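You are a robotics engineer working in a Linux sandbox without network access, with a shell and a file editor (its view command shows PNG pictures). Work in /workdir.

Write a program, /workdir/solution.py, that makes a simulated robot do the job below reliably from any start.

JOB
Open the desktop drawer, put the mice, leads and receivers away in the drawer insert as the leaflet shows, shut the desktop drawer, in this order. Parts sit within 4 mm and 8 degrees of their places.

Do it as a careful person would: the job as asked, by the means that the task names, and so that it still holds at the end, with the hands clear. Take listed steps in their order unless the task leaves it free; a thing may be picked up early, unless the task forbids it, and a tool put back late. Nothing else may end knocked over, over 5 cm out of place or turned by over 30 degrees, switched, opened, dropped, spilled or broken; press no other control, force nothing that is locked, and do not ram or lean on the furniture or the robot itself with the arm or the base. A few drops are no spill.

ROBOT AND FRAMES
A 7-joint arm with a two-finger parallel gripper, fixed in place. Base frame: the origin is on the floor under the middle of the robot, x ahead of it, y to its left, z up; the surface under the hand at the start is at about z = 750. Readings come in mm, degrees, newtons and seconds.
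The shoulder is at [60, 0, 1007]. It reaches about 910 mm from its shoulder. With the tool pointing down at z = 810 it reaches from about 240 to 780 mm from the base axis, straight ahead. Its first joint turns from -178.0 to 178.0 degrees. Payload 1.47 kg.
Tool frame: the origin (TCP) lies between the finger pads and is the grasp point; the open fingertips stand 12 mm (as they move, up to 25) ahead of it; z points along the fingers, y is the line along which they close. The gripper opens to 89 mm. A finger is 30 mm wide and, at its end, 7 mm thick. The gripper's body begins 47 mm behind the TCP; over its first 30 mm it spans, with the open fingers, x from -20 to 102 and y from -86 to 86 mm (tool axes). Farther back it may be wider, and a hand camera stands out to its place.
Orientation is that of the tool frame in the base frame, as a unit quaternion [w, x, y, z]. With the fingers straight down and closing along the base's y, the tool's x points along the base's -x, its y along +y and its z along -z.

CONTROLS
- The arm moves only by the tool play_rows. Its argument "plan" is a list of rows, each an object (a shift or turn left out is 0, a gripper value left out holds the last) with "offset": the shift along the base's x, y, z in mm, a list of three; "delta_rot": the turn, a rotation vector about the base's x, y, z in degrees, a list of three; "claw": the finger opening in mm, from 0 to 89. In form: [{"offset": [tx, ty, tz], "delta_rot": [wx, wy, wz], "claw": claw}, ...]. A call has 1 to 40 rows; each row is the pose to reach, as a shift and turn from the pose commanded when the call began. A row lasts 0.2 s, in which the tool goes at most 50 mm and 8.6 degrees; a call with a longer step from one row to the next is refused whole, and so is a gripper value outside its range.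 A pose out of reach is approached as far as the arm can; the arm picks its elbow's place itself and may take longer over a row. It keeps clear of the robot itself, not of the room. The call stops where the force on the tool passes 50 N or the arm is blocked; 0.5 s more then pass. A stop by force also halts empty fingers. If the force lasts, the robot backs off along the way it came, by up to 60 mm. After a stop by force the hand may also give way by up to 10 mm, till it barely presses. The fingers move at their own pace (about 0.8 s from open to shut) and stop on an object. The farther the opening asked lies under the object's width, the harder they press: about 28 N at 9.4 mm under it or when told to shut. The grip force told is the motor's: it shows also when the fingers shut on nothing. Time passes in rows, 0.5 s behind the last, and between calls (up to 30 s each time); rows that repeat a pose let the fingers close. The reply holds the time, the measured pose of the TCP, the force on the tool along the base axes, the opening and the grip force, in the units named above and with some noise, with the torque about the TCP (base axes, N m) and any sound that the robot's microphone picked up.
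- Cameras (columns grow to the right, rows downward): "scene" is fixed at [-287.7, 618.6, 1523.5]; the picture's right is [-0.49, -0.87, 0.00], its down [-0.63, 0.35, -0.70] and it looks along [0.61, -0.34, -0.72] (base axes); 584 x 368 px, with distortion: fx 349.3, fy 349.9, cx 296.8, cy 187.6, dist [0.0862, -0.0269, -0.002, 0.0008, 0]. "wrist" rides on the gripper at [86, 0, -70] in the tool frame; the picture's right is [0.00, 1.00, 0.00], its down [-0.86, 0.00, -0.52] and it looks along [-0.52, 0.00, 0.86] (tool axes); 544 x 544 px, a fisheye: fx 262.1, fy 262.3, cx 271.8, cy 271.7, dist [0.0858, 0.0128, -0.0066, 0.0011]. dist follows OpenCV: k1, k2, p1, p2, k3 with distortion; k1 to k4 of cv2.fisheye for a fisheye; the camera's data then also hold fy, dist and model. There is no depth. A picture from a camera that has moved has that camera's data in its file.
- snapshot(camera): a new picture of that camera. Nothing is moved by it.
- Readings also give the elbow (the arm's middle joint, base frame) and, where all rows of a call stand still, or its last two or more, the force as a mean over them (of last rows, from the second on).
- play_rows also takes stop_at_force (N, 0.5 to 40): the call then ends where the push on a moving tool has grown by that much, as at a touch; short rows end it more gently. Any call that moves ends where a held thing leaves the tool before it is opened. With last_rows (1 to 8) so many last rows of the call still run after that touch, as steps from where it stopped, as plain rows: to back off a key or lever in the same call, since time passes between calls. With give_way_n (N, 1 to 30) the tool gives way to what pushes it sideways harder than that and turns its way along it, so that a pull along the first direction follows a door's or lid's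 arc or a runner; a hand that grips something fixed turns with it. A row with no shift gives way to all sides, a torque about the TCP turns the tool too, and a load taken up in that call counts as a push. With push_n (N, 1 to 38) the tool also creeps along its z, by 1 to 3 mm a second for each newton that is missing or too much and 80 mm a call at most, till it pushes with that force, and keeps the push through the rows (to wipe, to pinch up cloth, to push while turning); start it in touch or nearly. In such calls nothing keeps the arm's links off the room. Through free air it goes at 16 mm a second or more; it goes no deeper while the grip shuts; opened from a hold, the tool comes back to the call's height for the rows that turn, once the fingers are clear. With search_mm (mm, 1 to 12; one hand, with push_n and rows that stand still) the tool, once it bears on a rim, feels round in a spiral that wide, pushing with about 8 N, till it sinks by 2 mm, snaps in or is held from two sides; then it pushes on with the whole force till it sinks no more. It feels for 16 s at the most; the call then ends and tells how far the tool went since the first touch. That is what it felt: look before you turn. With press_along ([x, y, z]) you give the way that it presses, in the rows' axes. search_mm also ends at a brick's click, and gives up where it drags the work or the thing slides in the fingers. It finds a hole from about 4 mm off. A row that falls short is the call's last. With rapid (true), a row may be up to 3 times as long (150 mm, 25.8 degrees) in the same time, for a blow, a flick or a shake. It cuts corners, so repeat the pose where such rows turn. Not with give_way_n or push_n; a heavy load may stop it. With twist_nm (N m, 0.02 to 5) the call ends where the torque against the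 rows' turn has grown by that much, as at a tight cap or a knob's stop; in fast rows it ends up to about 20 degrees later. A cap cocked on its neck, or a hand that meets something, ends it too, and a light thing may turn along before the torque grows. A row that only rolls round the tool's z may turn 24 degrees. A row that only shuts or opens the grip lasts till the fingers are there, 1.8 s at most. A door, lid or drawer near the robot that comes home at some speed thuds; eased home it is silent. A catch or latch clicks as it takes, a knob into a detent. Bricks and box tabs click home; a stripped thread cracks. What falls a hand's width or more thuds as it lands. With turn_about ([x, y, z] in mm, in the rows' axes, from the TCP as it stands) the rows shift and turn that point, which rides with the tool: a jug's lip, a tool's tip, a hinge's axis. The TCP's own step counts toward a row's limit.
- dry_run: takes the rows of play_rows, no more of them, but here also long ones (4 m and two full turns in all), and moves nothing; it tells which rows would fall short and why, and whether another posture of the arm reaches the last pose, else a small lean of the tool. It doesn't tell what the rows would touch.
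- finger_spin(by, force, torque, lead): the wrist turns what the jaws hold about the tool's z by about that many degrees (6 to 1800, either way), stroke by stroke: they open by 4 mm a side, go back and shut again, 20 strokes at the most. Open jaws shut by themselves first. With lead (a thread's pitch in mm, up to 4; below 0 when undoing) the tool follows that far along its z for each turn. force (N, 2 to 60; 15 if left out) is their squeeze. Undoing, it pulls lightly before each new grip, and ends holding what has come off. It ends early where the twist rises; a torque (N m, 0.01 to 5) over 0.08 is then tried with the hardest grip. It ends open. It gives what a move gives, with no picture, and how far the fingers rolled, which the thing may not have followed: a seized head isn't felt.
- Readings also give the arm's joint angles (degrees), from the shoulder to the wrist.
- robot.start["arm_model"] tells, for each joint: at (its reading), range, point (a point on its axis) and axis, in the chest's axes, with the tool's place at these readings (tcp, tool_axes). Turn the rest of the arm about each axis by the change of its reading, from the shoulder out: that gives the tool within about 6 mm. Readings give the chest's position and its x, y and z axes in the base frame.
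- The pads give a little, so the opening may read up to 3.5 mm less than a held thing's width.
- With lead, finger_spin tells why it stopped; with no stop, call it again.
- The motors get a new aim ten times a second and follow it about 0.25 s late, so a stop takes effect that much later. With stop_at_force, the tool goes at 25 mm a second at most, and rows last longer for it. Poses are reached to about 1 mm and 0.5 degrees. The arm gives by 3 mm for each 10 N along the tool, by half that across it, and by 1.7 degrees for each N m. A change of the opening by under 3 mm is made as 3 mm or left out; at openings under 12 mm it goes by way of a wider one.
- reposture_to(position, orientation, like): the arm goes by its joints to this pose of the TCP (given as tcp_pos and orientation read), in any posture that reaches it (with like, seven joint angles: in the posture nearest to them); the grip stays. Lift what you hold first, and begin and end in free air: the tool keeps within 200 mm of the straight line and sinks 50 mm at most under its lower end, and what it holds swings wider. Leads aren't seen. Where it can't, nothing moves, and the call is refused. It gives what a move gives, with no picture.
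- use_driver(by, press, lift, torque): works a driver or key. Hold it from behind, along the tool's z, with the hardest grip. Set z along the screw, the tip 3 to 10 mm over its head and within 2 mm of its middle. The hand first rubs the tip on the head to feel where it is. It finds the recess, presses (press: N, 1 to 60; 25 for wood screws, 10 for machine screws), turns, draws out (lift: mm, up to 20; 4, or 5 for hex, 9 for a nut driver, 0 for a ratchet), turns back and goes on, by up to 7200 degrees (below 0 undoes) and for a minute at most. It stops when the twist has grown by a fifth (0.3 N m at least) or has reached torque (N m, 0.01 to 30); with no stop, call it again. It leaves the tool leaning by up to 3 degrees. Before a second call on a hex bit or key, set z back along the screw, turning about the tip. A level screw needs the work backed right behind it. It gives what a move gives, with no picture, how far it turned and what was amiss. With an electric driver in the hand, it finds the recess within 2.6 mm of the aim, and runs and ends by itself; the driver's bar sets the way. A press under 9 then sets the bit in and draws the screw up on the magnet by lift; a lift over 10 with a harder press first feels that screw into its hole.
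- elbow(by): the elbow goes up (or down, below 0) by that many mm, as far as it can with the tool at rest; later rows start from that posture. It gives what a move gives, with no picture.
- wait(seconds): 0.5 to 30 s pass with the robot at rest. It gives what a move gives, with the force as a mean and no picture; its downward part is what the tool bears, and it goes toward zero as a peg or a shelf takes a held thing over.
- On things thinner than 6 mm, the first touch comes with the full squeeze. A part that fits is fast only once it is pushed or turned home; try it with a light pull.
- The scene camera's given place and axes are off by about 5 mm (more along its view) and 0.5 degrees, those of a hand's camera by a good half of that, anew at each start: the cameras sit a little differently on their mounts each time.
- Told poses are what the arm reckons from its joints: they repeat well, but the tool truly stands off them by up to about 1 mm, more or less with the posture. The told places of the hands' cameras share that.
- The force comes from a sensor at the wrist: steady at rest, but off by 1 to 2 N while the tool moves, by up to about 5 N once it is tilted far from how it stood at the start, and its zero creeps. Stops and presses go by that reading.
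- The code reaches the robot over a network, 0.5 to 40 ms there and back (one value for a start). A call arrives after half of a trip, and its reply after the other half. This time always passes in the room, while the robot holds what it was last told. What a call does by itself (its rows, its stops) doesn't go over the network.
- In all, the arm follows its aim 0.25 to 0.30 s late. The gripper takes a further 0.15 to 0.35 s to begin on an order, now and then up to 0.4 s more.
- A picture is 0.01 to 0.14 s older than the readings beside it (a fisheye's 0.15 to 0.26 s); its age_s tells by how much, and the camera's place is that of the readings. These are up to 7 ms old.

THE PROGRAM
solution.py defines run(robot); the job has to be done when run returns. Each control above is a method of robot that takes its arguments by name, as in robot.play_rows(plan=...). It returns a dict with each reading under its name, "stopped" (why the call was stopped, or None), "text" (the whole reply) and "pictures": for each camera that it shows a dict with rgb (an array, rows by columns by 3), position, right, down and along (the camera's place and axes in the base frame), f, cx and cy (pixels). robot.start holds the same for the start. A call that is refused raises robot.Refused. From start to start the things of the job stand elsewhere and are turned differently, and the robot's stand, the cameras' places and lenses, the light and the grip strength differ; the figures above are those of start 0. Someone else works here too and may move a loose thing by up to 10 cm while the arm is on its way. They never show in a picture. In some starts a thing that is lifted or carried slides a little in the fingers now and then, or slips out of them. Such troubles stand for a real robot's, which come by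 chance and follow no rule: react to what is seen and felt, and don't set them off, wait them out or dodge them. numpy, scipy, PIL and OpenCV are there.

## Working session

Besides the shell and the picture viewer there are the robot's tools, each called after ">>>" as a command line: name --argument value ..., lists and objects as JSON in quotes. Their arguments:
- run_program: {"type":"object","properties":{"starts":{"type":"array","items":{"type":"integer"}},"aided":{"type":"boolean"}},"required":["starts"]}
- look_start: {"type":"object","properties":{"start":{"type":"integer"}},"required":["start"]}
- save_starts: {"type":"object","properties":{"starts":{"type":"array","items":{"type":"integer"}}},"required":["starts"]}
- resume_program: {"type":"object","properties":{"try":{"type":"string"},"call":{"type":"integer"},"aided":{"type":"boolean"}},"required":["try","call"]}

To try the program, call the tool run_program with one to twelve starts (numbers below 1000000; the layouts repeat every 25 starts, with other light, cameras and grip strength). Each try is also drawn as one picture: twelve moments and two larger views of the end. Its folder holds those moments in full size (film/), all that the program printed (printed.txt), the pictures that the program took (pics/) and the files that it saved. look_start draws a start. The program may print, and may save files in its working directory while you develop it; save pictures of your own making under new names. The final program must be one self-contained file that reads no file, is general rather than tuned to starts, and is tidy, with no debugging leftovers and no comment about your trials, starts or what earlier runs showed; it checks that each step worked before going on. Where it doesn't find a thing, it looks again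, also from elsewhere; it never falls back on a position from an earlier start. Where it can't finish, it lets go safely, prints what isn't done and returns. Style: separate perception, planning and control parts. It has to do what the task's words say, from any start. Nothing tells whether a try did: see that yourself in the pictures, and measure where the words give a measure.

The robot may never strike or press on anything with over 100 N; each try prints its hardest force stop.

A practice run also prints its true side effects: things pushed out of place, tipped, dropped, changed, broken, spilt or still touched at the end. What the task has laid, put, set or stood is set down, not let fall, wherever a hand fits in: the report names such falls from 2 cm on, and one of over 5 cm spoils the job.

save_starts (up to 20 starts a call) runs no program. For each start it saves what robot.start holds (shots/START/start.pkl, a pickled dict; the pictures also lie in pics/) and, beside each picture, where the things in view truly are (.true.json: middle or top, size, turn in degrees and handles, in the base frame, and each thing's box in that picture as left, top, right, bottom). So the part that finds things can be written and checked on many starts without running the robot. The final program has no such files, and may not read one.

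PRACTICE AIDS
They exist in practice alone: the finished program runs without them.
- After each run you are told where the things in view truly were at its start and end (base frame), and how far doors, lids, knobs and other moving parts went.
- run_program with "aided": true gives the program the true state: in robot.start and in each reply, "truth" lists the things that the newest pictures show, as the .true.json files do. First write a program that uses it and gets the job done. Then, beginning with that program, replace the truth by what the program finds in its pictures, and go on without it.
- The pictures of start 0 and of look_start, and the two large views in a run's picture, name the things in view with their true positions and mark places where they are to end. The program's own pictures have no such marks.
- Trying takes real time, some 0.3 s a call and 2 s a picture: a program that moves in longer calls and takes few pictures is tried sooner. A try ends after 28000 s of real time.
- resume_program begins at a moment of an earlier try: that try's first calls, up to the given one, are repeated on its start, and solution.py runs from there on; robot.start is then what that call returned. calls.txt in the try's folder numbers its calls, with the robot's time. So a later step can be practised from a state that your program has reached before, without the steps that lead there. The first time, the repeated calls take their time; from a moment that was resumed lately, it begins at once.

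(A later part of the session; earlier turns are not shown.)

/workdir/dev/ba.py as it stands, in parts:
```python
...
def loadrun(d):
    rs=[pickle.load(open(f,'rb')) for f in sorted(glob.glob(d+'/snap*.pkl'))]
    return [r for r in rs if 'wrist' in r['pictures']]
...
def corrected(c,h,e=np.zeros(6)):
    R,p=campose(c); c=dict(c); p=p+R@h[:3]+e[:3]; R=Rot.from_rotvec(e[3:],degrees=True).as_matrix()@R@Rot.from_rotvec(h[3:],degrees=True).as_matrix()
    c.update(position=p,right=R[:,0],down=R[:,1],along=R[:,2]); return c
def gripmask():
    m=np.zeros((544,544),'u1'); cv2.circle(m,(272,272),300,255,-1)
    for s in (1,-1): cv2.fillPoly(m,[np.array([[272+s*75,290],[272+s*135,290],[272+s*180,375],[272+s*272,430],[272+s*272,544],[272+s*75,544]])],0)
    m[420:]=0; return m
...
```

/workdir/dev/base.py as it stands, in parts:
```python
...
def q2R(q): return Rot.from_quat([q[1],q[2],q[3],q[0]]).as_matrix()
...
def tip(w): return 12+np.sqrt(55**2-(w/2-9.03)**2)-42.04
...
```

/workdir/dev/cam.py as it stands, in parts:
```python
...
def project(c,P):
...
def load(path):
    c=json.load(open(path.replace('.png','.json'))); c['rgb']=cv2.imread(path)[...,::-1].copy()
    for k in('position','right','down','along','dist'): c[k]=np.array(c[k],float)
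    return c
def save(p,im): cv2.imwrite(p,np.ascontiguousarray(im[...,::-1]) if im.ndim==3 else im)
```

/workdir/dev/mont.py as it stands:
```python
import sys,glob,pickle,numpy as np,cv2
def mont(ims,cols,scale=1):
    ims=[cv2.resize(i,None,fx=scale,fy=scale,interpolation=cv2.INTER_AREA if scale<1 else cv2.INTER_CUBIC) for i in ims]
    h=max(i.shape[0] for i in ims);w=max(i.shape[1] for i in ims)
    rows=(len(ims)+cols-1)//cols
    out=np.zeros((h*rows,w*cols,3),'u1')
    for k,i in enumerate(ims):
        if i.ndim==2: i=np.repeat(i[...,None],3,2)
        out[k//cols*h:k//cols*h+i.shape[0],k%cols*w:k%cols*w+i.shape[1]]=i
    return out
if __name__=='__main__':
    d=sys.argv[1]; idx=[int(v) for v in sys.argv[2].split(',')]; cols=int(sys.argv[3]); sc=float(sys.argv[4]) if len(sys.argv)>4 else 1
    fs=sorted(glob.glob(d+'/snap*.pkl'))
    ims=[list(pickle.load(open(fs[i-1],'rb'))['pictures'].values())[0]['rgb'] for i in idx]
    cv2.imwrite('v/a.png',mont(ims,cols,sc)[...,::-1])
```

View /workdir/v/a.png

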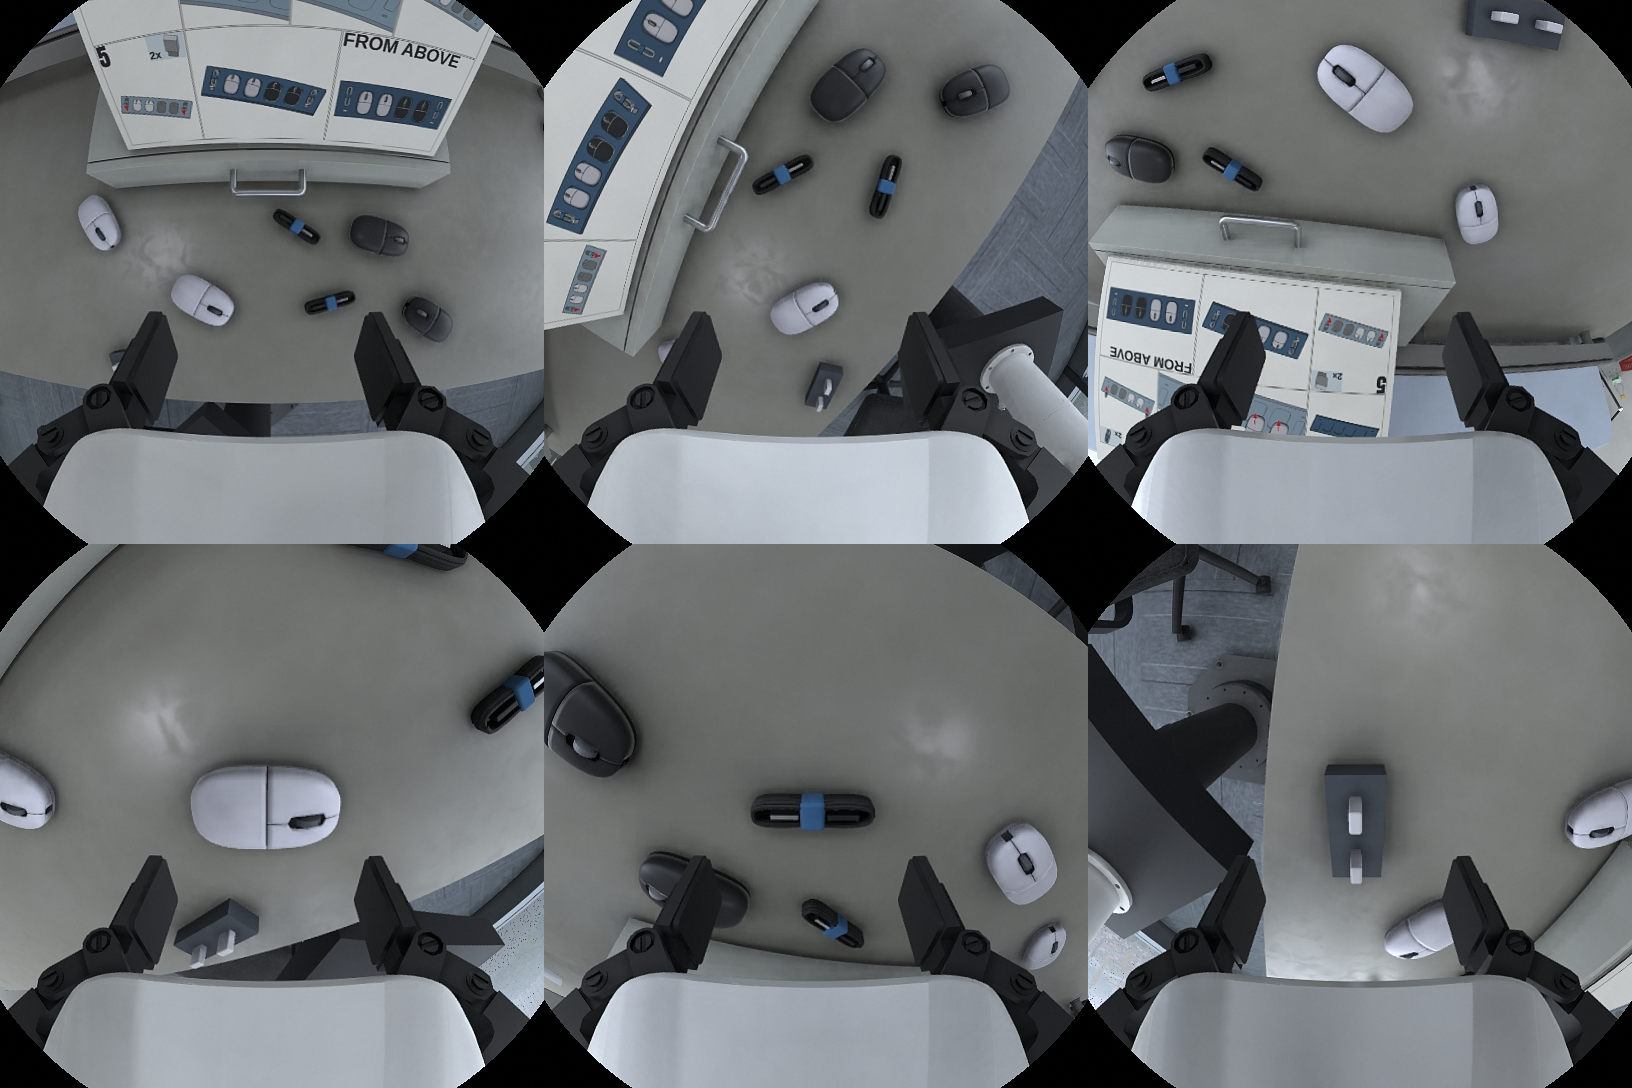

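```bash
cd /workdir && cat > dev/meas.py <<'EOF'
import sys; sys.path.insert(0,'dev')
from ba import *
from mont import mont
def run_cams(d):
    rs=loadrun(d); cal=np.load(d+'/cal.npz')
    cs=[corrected(r['pictures']['wrist'],cal['h'],cal['E'][i] if i<16 else np.zeros(6)) for i,r in enumerate(rs)]
    dr=[t for r in rs for t in r['truth'] if t['name']=='desktop drawer'][0]
    a=np.array(dr['axis'],float);a/=np.linalg.norm(a);u=np.array([-a[1],a[0],0]);c=np.array(dr['centre'],float)-a*dr['now'];c[2]=0
    T=np.eye(4);T[:3,0]=u;T[:3,1]=-a;T[:3,3]=c+61*a
    return rs,cs,T,dr
def seg(im,c,T,p,q,col,s):
    P=np.linspace(p,q,30)@T[:3,:3].T+T[:3,3]
    uv=(project(c,P)+.5)*s-.5
    for x,y in uv:
        if 0<=x<im.shape[1]-1 and 0<=y<im.shape[0]-1: cv2.circle(im,(int(round(x)),int(round(y))),1,col,-1)
def box(im,c,T,lo,hi,col,s):
    import itertools
    for k in range(3):
        for b in itertools.product((0,1),repeat=2):
            p=np.array(lo,float);o=[j for j in range(3) if j!=k]
            for j,bb in zip(o,b): p[j]=(lo,hi)[bb][j]
            q=p.copy();q[k]=hi[k];seg(im,c,T,p,q,col,s)
if __name__=='__main__':
    rs,cs,T,dr=run_cams('runs/010_start22'); print(dr); print([t for t in rs[0]['truth'] if 'insert' in t['name'] or 'leaf' in t['name']])
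    ims=[cv2.resize(cs[i]['rgb'][:430],None,fx=1.6,fy=1.6,interpolation=cv2.INTER_CUBIC) for i in (0,7,5,12)]
    save('v/a.png',mont(ims,2))
EOF
python3 dev/meas.py
```

```text
{'name': 'desktop drawer', 'centre': [508.0, 20.0, 780.0], 'handles': [[416.0, 20.0, 805.0]], 'moves': 'slides', 'axis': [-1.0, 0.0, 0.0], 'now': 165.0, 'shut_open': [0.0, 165.0]}
[{'name': 'drawer insert', 'centre': [542.0, 20.0, 769.0], 'size': [477.0, 152.0, 15.0], 'yaw': -90.0, 'tilt': 0, 'foot_top_z': [762.0, 777.0]}, {'name': 'leaflet', 'centre': [736.0, 33.0, 971.0], 'size': [420.0, 193.0, 265.0], 'yaw': -90.0, 'tilt': 0, 'foot_top_z': [838.0, 1103.0]}]
```

View /workdir/v/a.png

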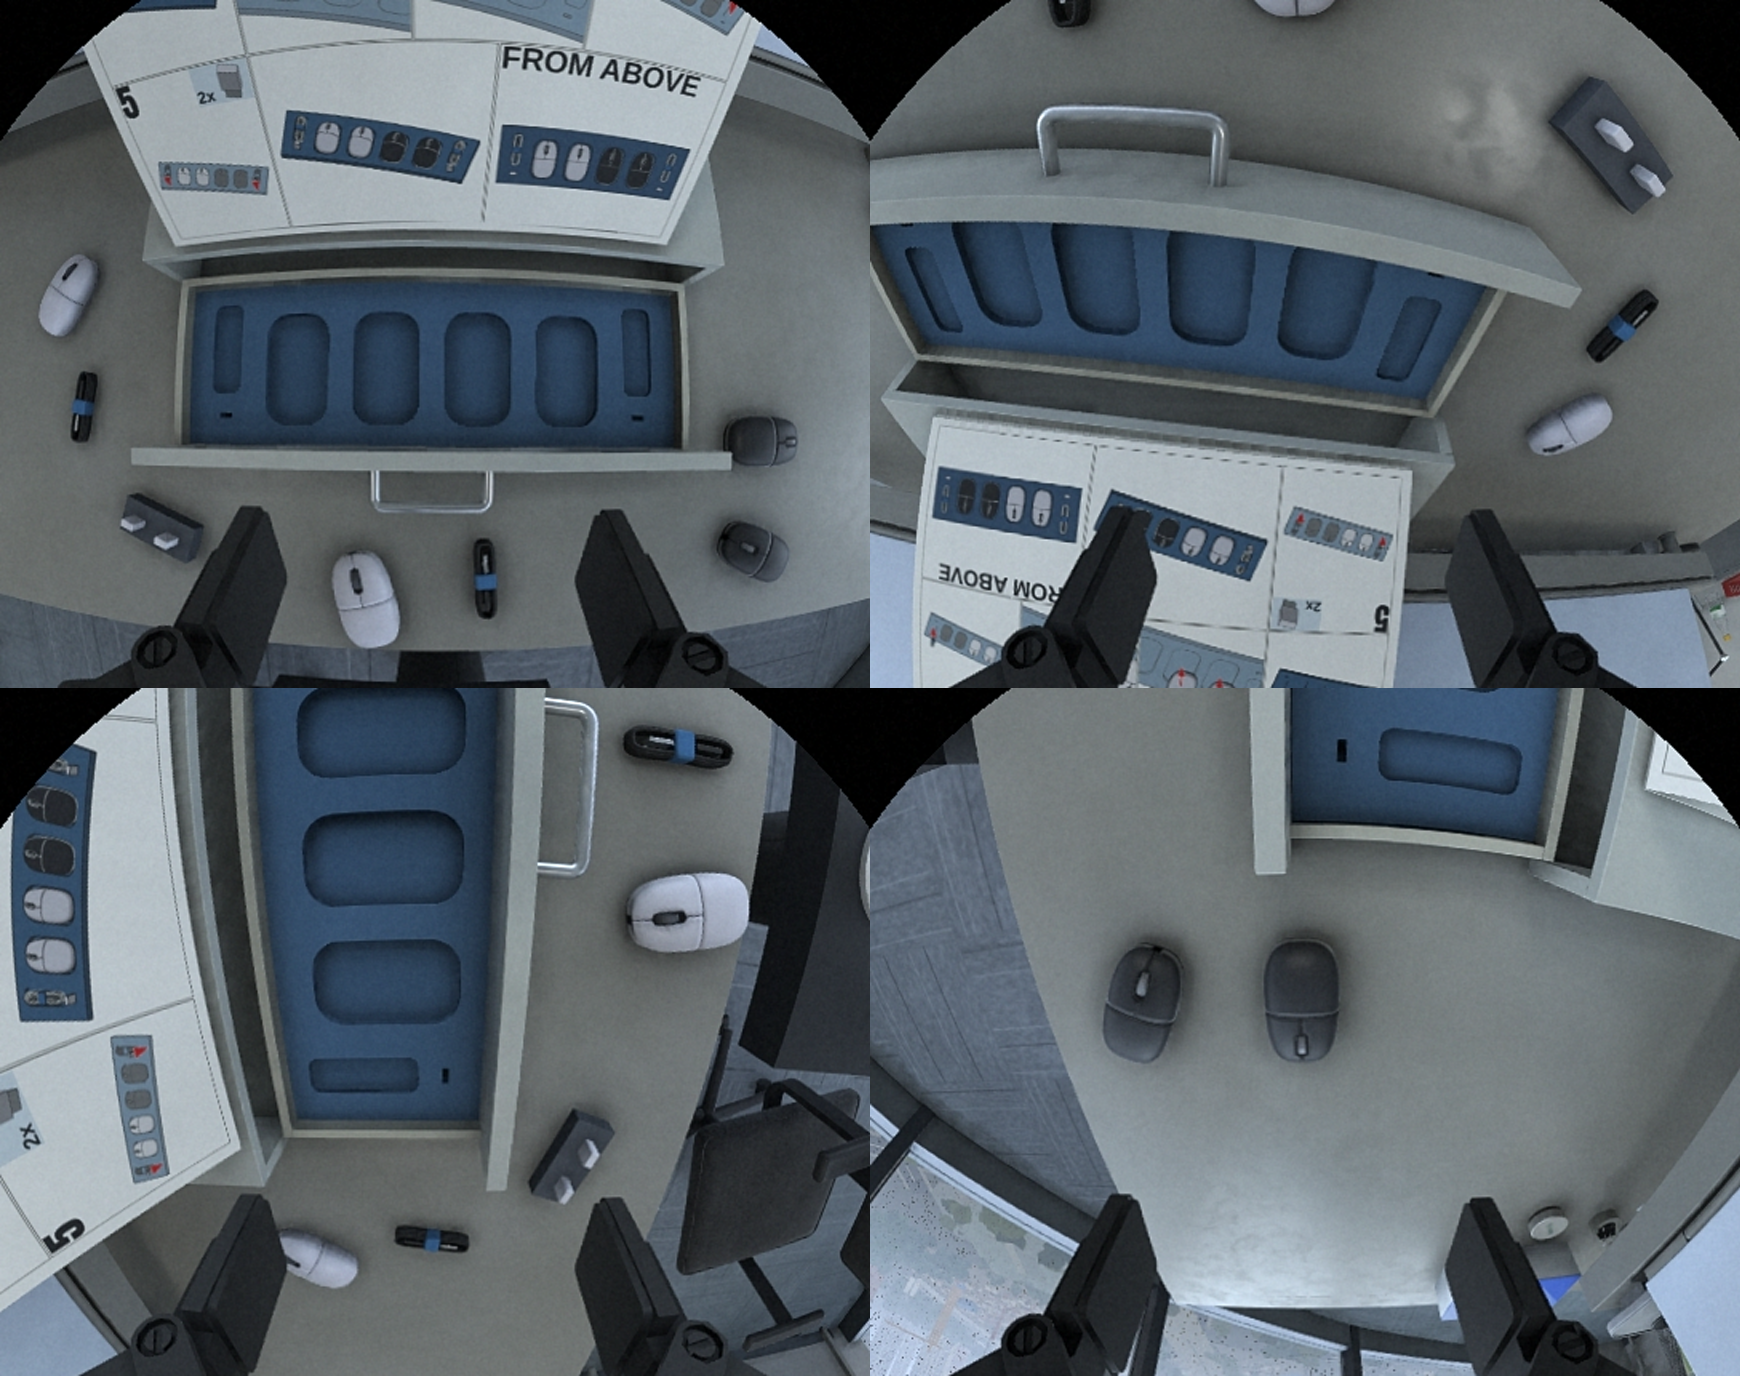

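```bash
cd /workdir && cat > dev/meas2.py <<'EOF'
from meas import *
from scipy.ndimage import map_coordinates, maximum_filter
def acc(cs,T,ax,span,r1,r2,step=.5,ns=9):
    o=[j for j in range(3) if j!=ax]
    A,B=np.meshgrid(np.arange(*r1,step),np.arange(*r2,step)); tot=np.zeros(A.shape);cnt=np.zeros(A.shape)
    gm=gripmask()
    for c in cs:
        g=np.log(c['rgb'].astype('f4').mean(2)+12); g=cv2.GaussianBlur(g,(0,0),.5)
        gx=cv2.Sobel(g,-1,1,0,ksize=1);gy=cv2.Sobel(g,-1,0,1,ksize=1)
        s=0;n=0
        for t in np.linspace(*span,ns):
            P=np.zeros(A.shape+(3,));P[...,ax]=t;P[...,o[0]]=A;P[...,o[1]]=B
            uv=project(c,P@T[:3,:3].T+T[:3,3]).astype('f4');P[...,ax]+=1
            d=project(c,P@T[:3,:3].T+T[:3,3])-uv;d/=np.linalg.norm(d,axis=2,keepdims=True)
            m=cv2.remap(gm,uv[...,0],uv[...,1],cv2.INTER_NEAREST)>0
            s=s+m*(cv2.remap(gx,uv[...,0],uv[...,1],cv2.INTER_CUBIC)*d[...,1]-cv2.remap(gy,uv[...,0],uv[...,1],cv2.INTER_CUBIC)*d[...,0]);n=n+m
        v=np.abs(s)/np.maximum(n,1);ok=n>2
        tot+=np.sqrt(v)*ok;cnt+=ok
    S=tot/np.maximum(cnt,4)
    pk=(S==maximum_filter(S,7));i=np.argsort(-S[pk])[:14]
    print('axis',ax,span,[(float(a),float(b),round(float(s),2)) for a,b,s in zip(A[pk][i],B[pk][i],S[pk][i])])
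    return (S[::-1]/S.max()*255).astype('u1')
if __name__=='__main__':
    rs,cs,T,dr=run_cams('runs/010_start22')
    ims=[acc(cs,T,0,(60,200),(-220,60),(740,860)),acc(cs,T,0,(-200,-60),(-220,60),(740,860)),acc(cs,T,0,(-35,35),(-220,60),(740,860)),acc(cs,T,1,(-130,-20),(-280,-200),(740,860)),acc(cs,T,1,(-130,-20),(200,280),(740,860)),acc(cs,T,1,(30,120),(-280,-200),(740,860)),acc(cs,T,1,(30,120),(200,280),(740,860))]
    rs,cs,T,dr=run_cams('runs/009_start24');cs=cs[:16]
    ims+=[acc(cs,T,0,(60,200),(-60,220),(740,860)),acc(cs,T,0,(-35,35),(-60,220),(740,860))]
    save('v/a.png',mont(ims[:3]+[np.hstack(ims[3:6]),ims[7],ims[8]],2,1.3))
EOF
cd dev && sed -i "s#sys.path.insert(0,'dev')#sys.path.insert(0,'/workdir/dev')#" meas.py ba.py && cd .. && PYTHONPATH=dev python3 dev/meas2.py
```

```text
Traceback (most recent call last):
  File "/workdir/dev/meas2.py", line 1, in <module>
    from meas import *
  File "/workdir/dev/meas.py", line 2, in <module>
    from ba import *
  File "/workdir/dev/ba.py", line 2, in <module>
    from cam import *
  File "/workdir/dev/cam.py", line 1, in <module>
    import numpy as np, cv2, pickle, json
ModuleNotFoundError: No module named 'cv2'
```

```bash
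cd /workdir && echo $PYTHONPATH; python3 dev/meas2.py
```

```text
axis 0 (60, 200) [(20.5, 825.0, 0.95), (16.5, 788.5, 0.92), (-147.0, 837.5, 0.84), (11.0, 844.5, 0.78), (6.0, 854.5, 0.76), (30.5, 838.0, 0.76), (12.5, 798.0, 0.72), (14.0, 838.0, 0.71), (22.5, 774.0, 0.71), (29.5, 806.0, 0.71), (38.0, 824.5, 0.7), (9.0, 806.5, 0.7), (8.0, 809.0, 0.7), (50.5, 801.5, 0.69)]
axis 0 (-200, -60) [(16.0, 789.0, 0.93), (20.0, 825.5, 0.89), (-147.0, 837.0, 0.82), (29.5, 837.5, 0.8), (22.0, 774.5, 0.75), (7.0, 852.5, 0.72), (10.0, 846.0, 0.72), (35.5, 826.5, 0.71), (27.5, 761.5, 0.7), (8.0, 788.5, 0.7), (7.0, 810.5, 0.69), (18.5, 858.0, 0.68), (39.5, 819.0, 0.67), (3.5, 819.0, 0.67)]
axis 0 (-35, 35) [(16.0, 789.0, 0.89), (20.0, 825.5, 0.86), (30.0, 838.0, 0.81), (-147.0, 837.5, 0.81), (21.5, 776.0, 0.75), (27.5, 762.0, 0.73), (12.5, 797.5, 0.72), (36.5, 826.0, 0.72), (10.5, 845.0, 0.72), (6.0, 854.0, 0.69), (18.5, 859.0, 0.69), (24.0, 817.5, 0.69), (8.5, 807.0, 0.68), (8.0, 788.5, 0.68)]
axis 1 (-130, -20) [(-240.5, 789.5, 0.71), (-249.0, 789.0, 0.63), (-240.0, 776.0, 0.56), (-248.5, 777.5, 0.52), (-232.5, 801.5, 0.51), (-214.0, 776.0, 0.5), (-250.5, 760.5, 0.48), (-255.0, 779.5, 0.48), (-258.0, 775.5, 0.48), (-253.5, 783.5, 0.47), (-243.5, 796.5, 0.47), (-240.0, 802.0, 0.44), (-260.0, 759.0, 0.43), (-216.5, 828.5, 0.42)]
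axis 1 (-130, -20) [(238.5, 789.0, 1.01), (211.5, 776.0, 0.69), (248.0, 774.5, 0.64), (232.0, 799.0, 0.63), (210.5, 771.5, 0.54), (246.5, 789.0, 0.54), (255.0, 776.0, 0.53), (253.0, 778.5, 0.52), (258.0, 757.5, 0.51), (217.0, 766.0, 0.51), (262.5, 750.0, 0.51), (227.0, 746.0, 0.49), (207.0, 838.0, 0.47), (214.5, 828.0, 0.46)]
axis 1 (30, 120) [(-263.0, 837.0, 0.45), (-250.0, 755.5, 0.3), (-271.5, 827.5, 0.29), (-276.5, 829.0, 0.28), (-223.0, 849.0, 0.27), (-260.0, 740.0, 0.26), (-221.0, 803.0, 0.26), (-223.0, 855.5, 0.25), (-278.5, 845.5, 0.25), (-280.0, 820.0, 0.25), (-228.5, 857.0, 0.25), (-270.0, 788.5, 0.25), (-255.5, 748.5, 0.24), (-222.0, 833.5, 0.24)]
axis 1 (30, 120) [(260.5, 837.0, 0.56), (272.5, 824.0, 0.33), (253.0, 845.0, 0.33), (241.5, 857.5, 0.27), (263.0, 762.0, 0.27), (267.5, 791.0, 0.27), (264.0, 774.5, 0.27), (264.5, 780.5, 0.27), (272.0, 762.5, 0.26), (263.5, 769.5, 0.25), (205.5, 844.0, 0.25), (260.0, 755.5, 0.25), (274.0, 740.0, 0.25), (270.5, 740.0, 0.25)]
axis 0 (60, 200) [(19.5, 837.0, 0.67), (24.0, 841.5, 0.64), (31.5, 827.5, 0.62), (16.0, 843.5, 0.62), (5.0, 753.5, 0.62), (11.0, 853.0, 0.62), (35.0, 821.5, 0.6), (7.5, 859.5, 0.55), (27.5, 821.5, 0.55), (14.5, 859.5, 0.53), (31.0, 814.5, 0.51), (17.0, 854.5, 0.51), (9.5, 740.0, 0.51), (45.5, 802.5, 0.51)]
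axis 0 (-35, 35) [(19.5, 837.0, 0.73), (-33.0, 804.5, 0.71), (27.5, 841.0, 0.68), (16.5, 843.0, 0.66), (39.0, 820.5, 0.64), (12.0, 851.0, 0.63), (9.5, 856.0, 0.62), (24.5, 832.5, 0.61), (34.5, 828.5, 0.6), (-35.5, 813.5, 0.6), (45.5, 809.5, 0.59), (-21.0, 791.5, 0.59), (0.0, 767.5, 0.59), (-36.5, 816.5, 0.59)]
```

```bash
cd /workdir && cat > dev/grip1.py <<'EOF'
from meas import *
def toolcam(r,h):
    c=corrected(r['pictures']['wrist'],h); R=q2R(r['reading']['orientation']);p=np.array(r['reading']['tcp_pos'])
    c=dict(c); c['position']=R.T@(c['position']-p)
    for k in('right','down','along'): c[k]=R.T@c[k]
    return c
if __name__=='__main__':
  for d in ['runs/009_start17','runs/009_start13','runs/010_start22','runs/009_start24']:
    rs=loadrun(d);h=np.load(d+'/cal.npz')['h']
    cs=[toolcam(r,h*0) for r in rs]
    print(d,np.mean([c['position'] for c in cs],0).round(2),np.std([c['position'] for c in cs],0).round(2),np.mean([c['along'] for c in cs],0).round(4),np.mean([c['right'] for c in cs],0).round(4),[r['reading']['gripper_width'] for r in rs[:8]],cs[0]['f'],cs[0]['cx'],cs[0]['cy'])
  c=toolcam(rs[0],h); av=np.mean([r['pictures']['wrist']['rgb'] for r in rs],0)
  av=(255*(av/255)**.5).astype('u1'); s=5
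  im=cv2.resize(av,None,fx=s,fy=s,interpolation=cv2.INTER_CUBIC)
  w=88.9;t=tip(w)
  for sg in(1,-1):
    box(im,c,np.eye(4),[-15,sg*w/2,t-42],[15,sg*(w/2+7),t],(255,0,0),s)
  save('v/a.png',np.vstack([im[300*s:470*s,0:272*s],im[300*s:470*s,272*s:]]))
EOF
python3 dev/grip1.py
```

```text
runs/009_start17 [ 8.622e+01  4.000e-02 -6.977e+01] [0.48 0.49 0.24] [-0.5171  0.      0.8559] [-3.e-04  1.e+00 -2.e-04] [88.8, 88.8, 88.8, 88.8, 88.8, 88.8, 88.8, 88.8] 262.1 271.8 271.7
runs/009_start13 [ 8.621e+01  3.000e-02 -6.976e+01] [0.57 0.55 0.27] [-0.5173  0.0011  0.8558] [2.2e-03 1.0e+00 1.0e-04] [88.8, 88.8, 88.8, 88.8, 88.8, 88.8, 88.8, 88.8] 262.1 271.8 271.7
runs/010_start22 [ 86.23  -0.13 -69.6 ] [0.49 0.6  0.23] [-5.168e-01 -2.000e-04  8.561e-01] [-5.e-04  1.e+00 -1.e-04] [88.9, 88.9, 88.9, 88.9, 88.9, 88.9, 88.9, 88.9] 262.1 271.8 271.7
runs/009_start24 [ 8.626e+01  2.000e-02 -6.968e+01] [0.44 0.45 0.21] [-5.172e-01  5.000e-04  8.559e-01] [ 9.e-04  1.e+00 -1.e-04] [88.9, 88.9, 88.9, 88.9, 88.9, 88.9, 88.9, 88.9] 262.1 271.8 271.7
```

View /workdir/v/a.png

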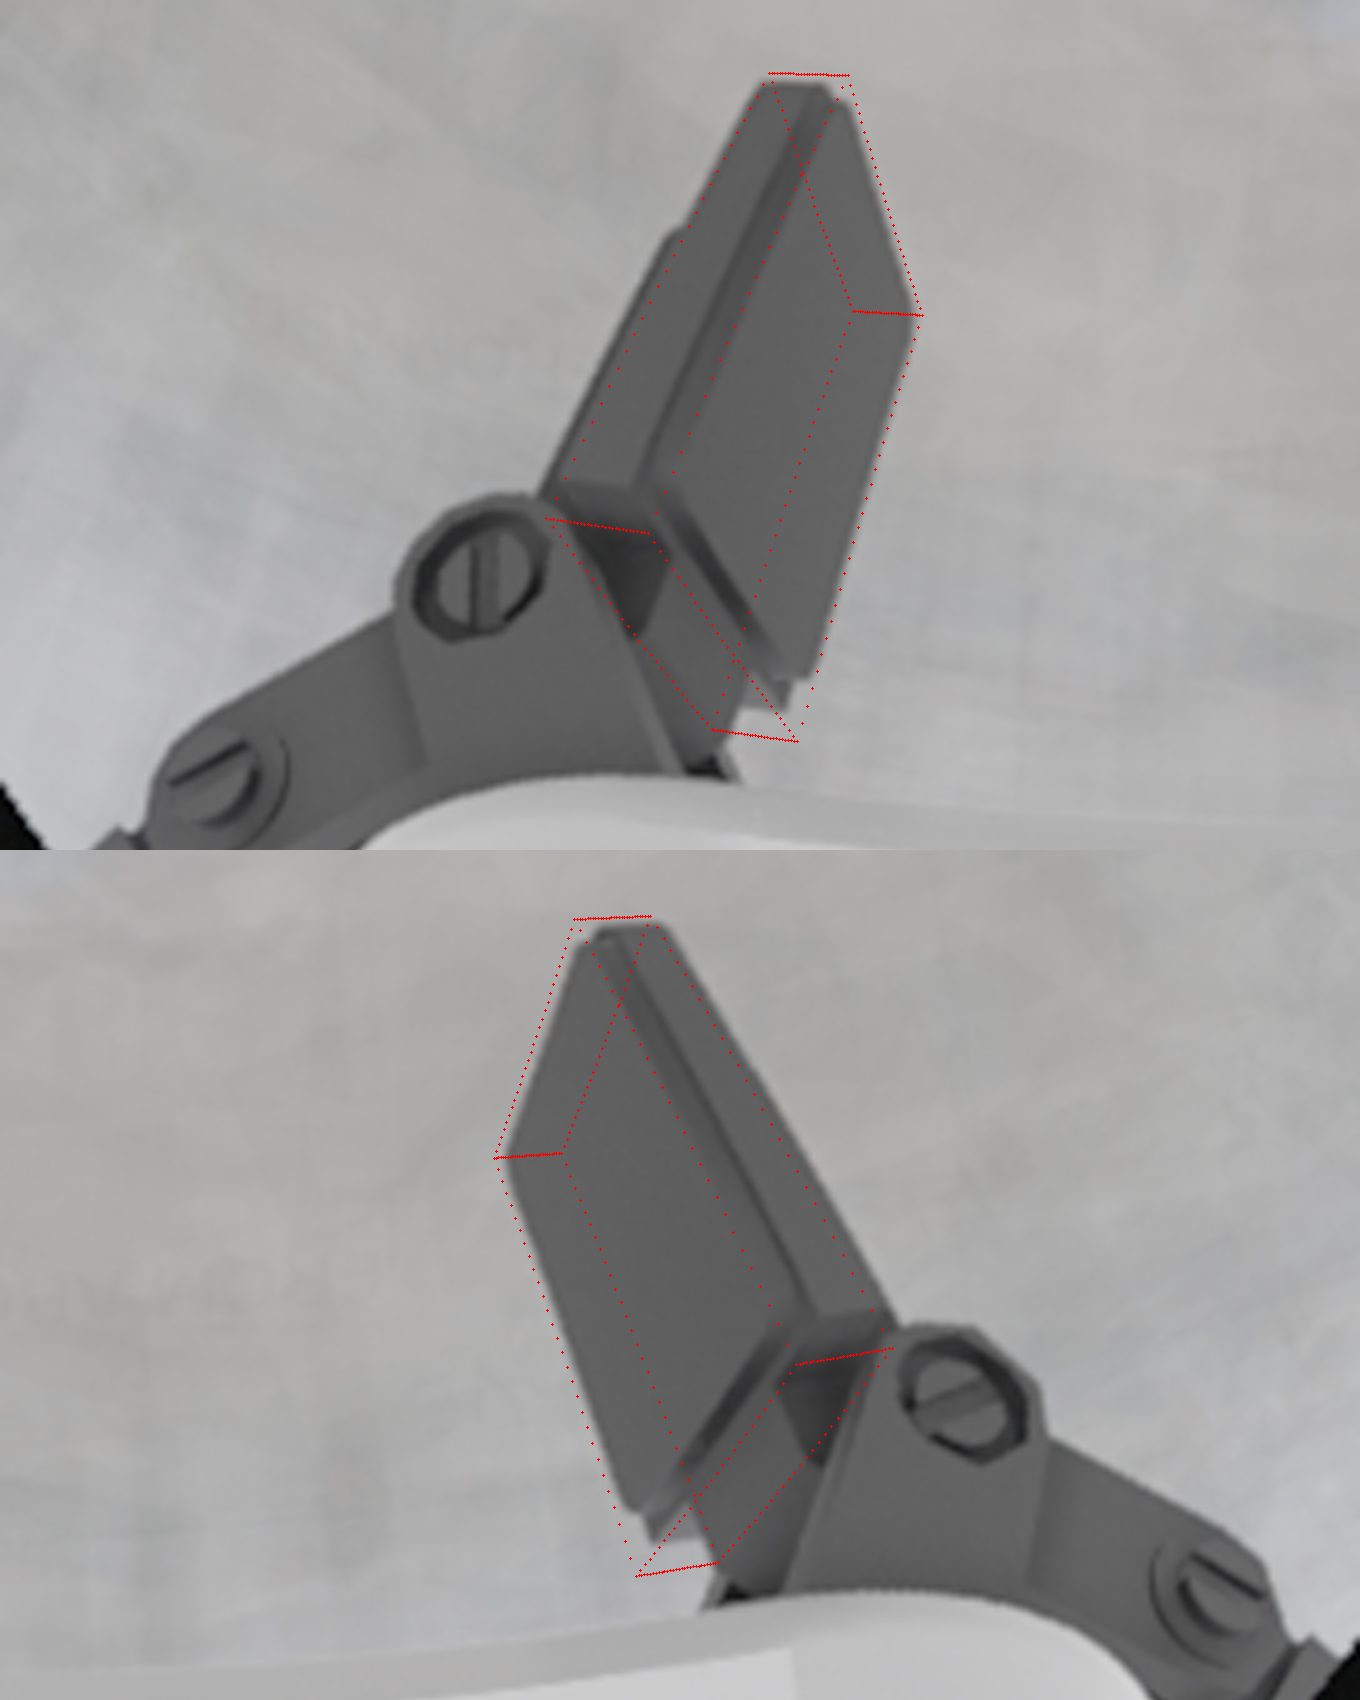

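```bash
cd /workdir && cat > dev/t1.py <<'EOF'
from grip1 import *
rs=loadrun('runs/009_start24')
np.set_printoptions(suppress=True,linewidth=200)
for r in rs[:6]+rs[16:24]:
    c=toolcam(r,np.zeros(6)); p=r['pictures']['wrist']
    print(r['reading']['tcp_pos'],r['reading']['orientation'],p['position'],p['along'],c['position'].round(2),c['along'].round(4),c['right'].round(4),p['age_s'])
cal=np.load('runs/009_start13/cal.npz');print(cal['E'].round(2))
cal=np.load('runs/009_start24/cal.npz');print(cal['E'].round(2))
s=pickle.load(open('shots/3/start.pkl','rb'));print(s.keys(), s['arm_model'])
EOF
python3 dev/t1.py
```

```text
[404.5, 362.4, 1050.4] [-0.098, 0.892, 0.37, 0.239] [ 432.7  391.1 1154.1] [-0.013  -0.0158 -0.9998] [ 86.63  -0.12 -69.76] [-0.5168 -0.0001  0.8561] [0.0021 1.     0.0014] 0.251
[319.3, 489.5, 1000.2] [-0.045, 0.931, 0.124, 0.341] [ 339.9  495.4 1109. ] [ 0.1528  0.0408 -0.9874] [ 86.62  -0.22 -69.23] [-0.5169 -0.0002  0.856 ] [-0.0003  1.      0.0001] 0.232
[531.8, 278.0, 1000.1] [-0.208, 0.747, 0.571, 0.269] [ 538.3  298.5 1108.7] [ 0.0363  0.148  -0.9883] [ 85.98   0.53 -69.74] [-0.515  -0.0001  0.8572] [-0.      1.      0.0001] 0.246
[446.6, 404.7, 979.7] [-0.161, 0.837, 0.347, 0.391] [ 448.1  406.4 1090.4] [ 0.2308  0.2286 -0.9457] [ 86.3    0.06 -69.37] [-0.5162 -0.0003  0.8564] [0.0003 1.     0.0005] 0.237
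[425.6, 383.9, 999.6] [0.012, 0.988, -0.128, 0.086] [ 496.4  365.7 1083.4] [-0.3484  0.0922 -0.9328] [ 86.5   -0.31 -69.89] [-0.5164 -0.0019  0.8564] [-0.0007  1.      0.0018] 0.251
[341.2, 510.8, 999.7] [-0.002, 0.924, -0.383, -0.001] [ 402.4  450.  1069.2] [-0.3655  0.3713 -0.8536] [ 86.03  -0.53 -69.79] [-0.5181 -0.0013  0.8553] [0.0023 1.     0.0029] 0.235
[176.4, 552.6, 841.3] [-0.002, -0.198, 0.98, 0.0] [ 97.6 519.5 911.5] [ 0.4738  0.2034 -0.8568] [ 85.74   0.14 -69.86] [-0.519   0.0028  0.8548] [ 0.0018  1.     -0.0022] 0.253
[160.5, 515.7, 846.3] [0.073, -0.558, 0.825, 0.049] [124.7 426.  899.5] [ 0.2463  0.613  -0.7507] [ 85.77  -0.2  -69.3 ] [-0.5189  0.0001  0.8548] [0.0016 1.     0.0009] 0.231
[195.4, 506.6, 835.8] [-0.096, 0.822, -0.543, -0.145] [237.1 410.7 871.7] [-0.3068  0.7168 -0.6261] [ 85.96  -0.74 -69.53] [-0.5182  0.0012  0.8553] [ 0.0021  1.     -0.0002] 0.243
[157.4, 560.8, 845.9] [0.032, 0.966, -0.189, 0.171] [210.6 539.3 940.8] [-0.1759  0.0773 -0.9814] [ 86.43  -0.37 -69.48] [-0.5168 -0.0026  0.8561] [0.0002 1.     0.0031] 0.235
[221.9, 572.6, 836.2] [0.033, 0.965, 0.197, -0.171] [319.1 614.  872. ] [-0.7182 -0.3026 -0.6266] [ 86.97  -0.19 -69.86] [-0.5172 -0.0003  0.8559] [0.0007 1.     0.0008] 0.246
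[183.1, 571.3, 846.1] [0.0, 0.829, 0.559, -0.001] [216.1 651.8 915.7] [-0.1943 -0.479  -0.8561] [ 86.88   0.34 -69.74] [-0.5155  0.0004  0.8569] [-0.0004  1.     -0.0007] 0.244
[156.2, 598.5, 836.0] [0.145, 0.544, 0.821, -0.095] [115.5 695.4 872.1] [ 0.3073 -0.7134 -0.63  ] [ 86.46   0.39 -69.82] [-0.5149  0.0035  0.8572] [ 0.0022  1.     -0.0028] 0.258
[203.2, 542.0, 845.8] [-0.169, 0.189, 0.967, 0.031] [150.8 564.4 940.7] [ 0.1821 -0.0749 -0.9804] [ 85.73   0.69 -70.02] [-0.5171  0.0029  0.8559] [ 0.0009  1.     -0.0028] 0.253
[[ 0.13  0.07 -0.21  0.    0.01 -0.03]
 [-0.34 -0.29  0.06  0.01  0.02 -0.02]
 [ 0.18  0.7  -0.07  0.03 -0.01  0.01]
 [-0.3   0.2  -0.04  0.   -0.01  0.  ]
 [-0.18  0.36  0.15  0.01  0.02  0.03]
 [-0.49 -0.36  0.07 -0.01  0.03  0.  ]
 [-0.49 -0.22  0.34 -0.   -0.01  0.  ]
 [-0.35  0.84  0.22 -0.03 -0.02 -0.11]
 [ 0.13  1.07  0.13 -0.03 -0.02 -0.03]
 [ 0.12  1.41 -0.23 -0.04  0.02 -0.02]
 [-0.16  1.08 -0.03  0.02  0.    0.01]
 [ 0.01  0.67 -0.05  0.01  0.   -0.02]
 [ 0.   -0.   -0.   -0.   -0.    0.  ]
 [ 0.   -0.    0.   -0.    0.    0.  ]
 [-0.05 -1.6  -0.2   0.07  0.03 -0.04]
 [ 0.22  0.73  0.24  0.01 -0.05  0.02]]
[[ 0.11  0.05 -0.07 -0.01 -0.01 -0.02]
 [-0.28 -0.02  0.12  0.    0.02  0.02]
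 [-0.03  0.06 -0.09  0.   -0.01 -0.02]
 [-0.09 -0.09  0.19  0.   -0.03  0.  ]
 [ 0.13  0.03  0.18 -0.   -0.02  0.05]
 [ 0.13 -0.12  0.01 -0.    0.   -0.01]
 [ 0.08 -0.02 -0.    0.01  0.01  0.  ]
 [-0.03  0.13  0.01  0.01  0.   -0.02]
 [ 0.1   0.25 -0.08 -0.02 -0.01  0.01]
 [ 0.15  0.14 -0.16  0.    0.01  0.01]
 [-0.19 -0.12 -0.03 -0.01  0.01 -0.  ]
 [-0.39  0.03  0.01 -0.    0.01 -0.01]
 [ 0.   -0.    0.    0.   -0.    0.  ]
 [ 0.    0.    0.   -0.   -0.   -0.  ]
 [ 0.02 -0.12 -0.05  0.01  0.03 -0.02]
 [ 0.14 -0.18 -0.02 -0.03 -0.01 -0.  ]]
dict_keys(['stopped', 'text', 't', 'tcp_pos', 'orientation', 'force', 'torque', 'gripper_width', 'grasp_force', 'joint angles', 'elbow', 'chest position', 'chest axes', 'pictures', 'arm_model']) {'at': [-42.9, -14.65, 16.8, 114.13, 4.25, 79.97, 152.62], 'range': [[-175.0, 175.0], [-116.0, 118.0], [-175.0, 175.0], [-3.0, 181.0], [-175.0, 175.0], [-95.0, 178.0], [-175.0, 175.0]], 'point': [[60.0, 0.0, 0.0], [60.0, 0.0, 0.0], [5.7, 50.4, 283.5], [51.7, 28.4, 296.2], [365.8, -127.7, 312.5], [365.8, -127.7, 312.5], [433.3, -162.6, 215.4]], 'axis': [[0.0, 0.0, 1.0], [0.6807, 0.7325, 0.0], [-0.1852, 0.1721, 0.9675], [0.4468, 0.8916, -0.0731], [0.8745, -0.4526, -0.1747], [0.4596, 0.8881, 0.0], [-0.0004, 0.0002, -1.0]], 'slides': [False, False, False, False, False, False, False], 'tcp': [433.2, -162.5, 65.6], 'tool_axes': [[-1.0, -0.0003, 0.0004], [-0.0003, 1.0, 0.0002], [-0.0004, 0.0002, -1.0]]}
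```

```bash
mkdir -p /workdir/src && cd /workdir && cat > src/a_geometry.py <<'EOF'
"""Open a desktop drawer, put mice, leads and receivers into its insert, and shut it.

The parts are geometry, models of the things, perception, planning, control and the job.
Units are mm, degrees and newtons. A pose is a 4x4 matrix, in the robot's base frame unless
its name says otherwise.
"""
import itertools
from dataclasses import dataclass, field, replace

import cv2
import numpy as np
from scipy import ndimage
from scipy.spatial.transform import Rotation

# ======================================================================================
# Geometry
# ======================================================================================

IDENTITY = np.eye(4)


def shift(x=0.0, y=0.0, z=0.0):
    pose = np.eye(4)
    pose[:3, 3] = x, y, z
    return pose


def displacement(vector):
    """The pose for a shift (first three values) and a rotation vector (last three)."""
    pose = shift(*vector[:3])
    pose[:3, :3] = cv2.Rodrigues(np.radians(np.array(vector[3:], float)))[0]
    return pose


def turn(x=0.0, y=0.0, z=0.0):
    return displacement((0, 0, 0, x, y, z))


def inverse(pose):
    return np.linalg.inv(pose)


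def apply(pose, points):
    return np.asarray(points, float) @ pose[:3, :3].T + pose[:3, 3]


def difference(start, goal):
    """Shift and rotation vector, along the base axes, that lead from start to goal."""
    rotation = Rotation.from_matrix(goal[:3, :3] @ start[:3, :3].T)
    return goal[:3, 3] - start[:3, 3], rotation.as_rotvec(degrees=True)


def gap(start, goal):
    """Distance and angle between two poses."""
    return tuple(float(np.linalg.norm(part)) for part in difference(start, goal))


def bearing(vector):
    return float(np.degrees(np.arctan2(vector[1], vector[0])))


def wrap(angle):
    return (angle + 180) % 360 - 180


def unit(vectors):
    return vectors / np.maximum(np.linalg.norm(vectors, axis=-1, keepdims=True), 1e-9)


def grid(*axes):
    """All combinations of the axes' values, one point a row."""
    return np.stack(np.meshgrid(*axes, indexing="ij"), -1).reshape(-1, len(axes)).astype(float)


def resample(corners, step):
    """Points at even steps along a polyline, and its direction at each."""
    corners = np.asarray(corners, float)
    run = np.r_[0, np.cumsum(np.linalg.norm(np.diff(corners, axis=0), axis=1))]
    count = max(2, round(run[-1] / step))
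    marks = (np.arange(count) + 0.5) * run[-1] / count
    before, points, after = (np.stack([np.interp(marks + d, run, c) for c in corners.T], 1)
                             for d in (-step / 4, 0, step / 4))
    return points, unit(after - before)


class Box:
    """A cuboid, given by its x, y and z ranges in some frame."""

    def __init__(self, x, y, z, frame=IDENTITY):
        self.ranges = np.sort(np.array([x, y, z], float))
        self.frame = frame
        self.half = np.ptp(self.ranges, axis=1) / 2
        self.pose = frame @ shift(*self.ranges.mean(1))
        self.to_local = inverse(self.pose)

    def placed(self, pose):
        return Box(*self.ranges, pose @ self.frame)

    def distance(self, points):
        """Distance of each point from the box, negative inside it."""
        beyond = np.abs(apply(self.to_local, points)) - self.half
        return np.linalg.norm(np.maximum(beyond, 0), axis=-1) + np.minimum(beyond.max(-1), 0)

    def hides(self, eye, points, margin=0.0):
        """Whether the box lies between the eye and each point."""
        start = apply(self.to_local, eye)
        way = apply(self.to_local, points) - start + 1e-9
        low, high = (-self.half - margin - start) / way, (self.half + margin - start) / way
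        enter, leave = np.minimum(low, high).max(-1), np.maximum(low, high).min(-1)
        return (enter < leave) & (enter < 1) & (leave > 0)

    def surface(self, step=np.inf):
        """Points on the faces, no farther apart than step."""
        points = grid(*(np.linspace(-h, h, 2 + int(2 * h / step)) for h in self.half))
        return apply(self.pose, points[np.isclose(np.abs(points), self.half).any(1)])
EOF
cat > dev/grip2.py <<'EOF'
from grip1 import *
from scipy.ndimage import map_coordinates
def unproj(c,uv):
    uv=np.asarray(uv,float).reshape(-1,2)
    X=(uv[:,0]-c['cx'])/c['f'];Y=(uv[:,1]-c['cy'])/c['fy'];td=np.hypot(X,Y);k=c['dist']
    ts=np.linspace(0,1.6,2000);t=np.interp(td,ts*(1+ts**2*(k[0]+ts**2*(k[1]+ts**2*(k[2]+ts**2*k[3])))),ts)
    s=np.sin(t)/td
    return (X*s)[:,None]*c['right']+(Y*s)[:,None]*c['down']+np.cos(t)[:,None]*c['along']
def onplane(c,uv,ax,v):
    d=unproj(c,uv);return c['position']+d*((v-c['position'][ax])/d[:,ax])[:,None]
if __name__=='__main__':
  ims=[]
  for d in ['runs/009_start17','runs/009_start13','runs/010_start22','runs/009_start24']:
    rs=loadrun(d);av=np.mean([r['pictures']['wrist']['rgb'] for r in rs],0)
    ims.append(cv2.resize((255*(av[290:]/255)**.6).astype('u1'),None,fx=1.7,fy=1.7,interpolation=cv2.INTER_CUBIC))
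  save('v/a.png',mont(ims,2))
EOF
python3 dev/grip2.py
```

```text
(no output)
```

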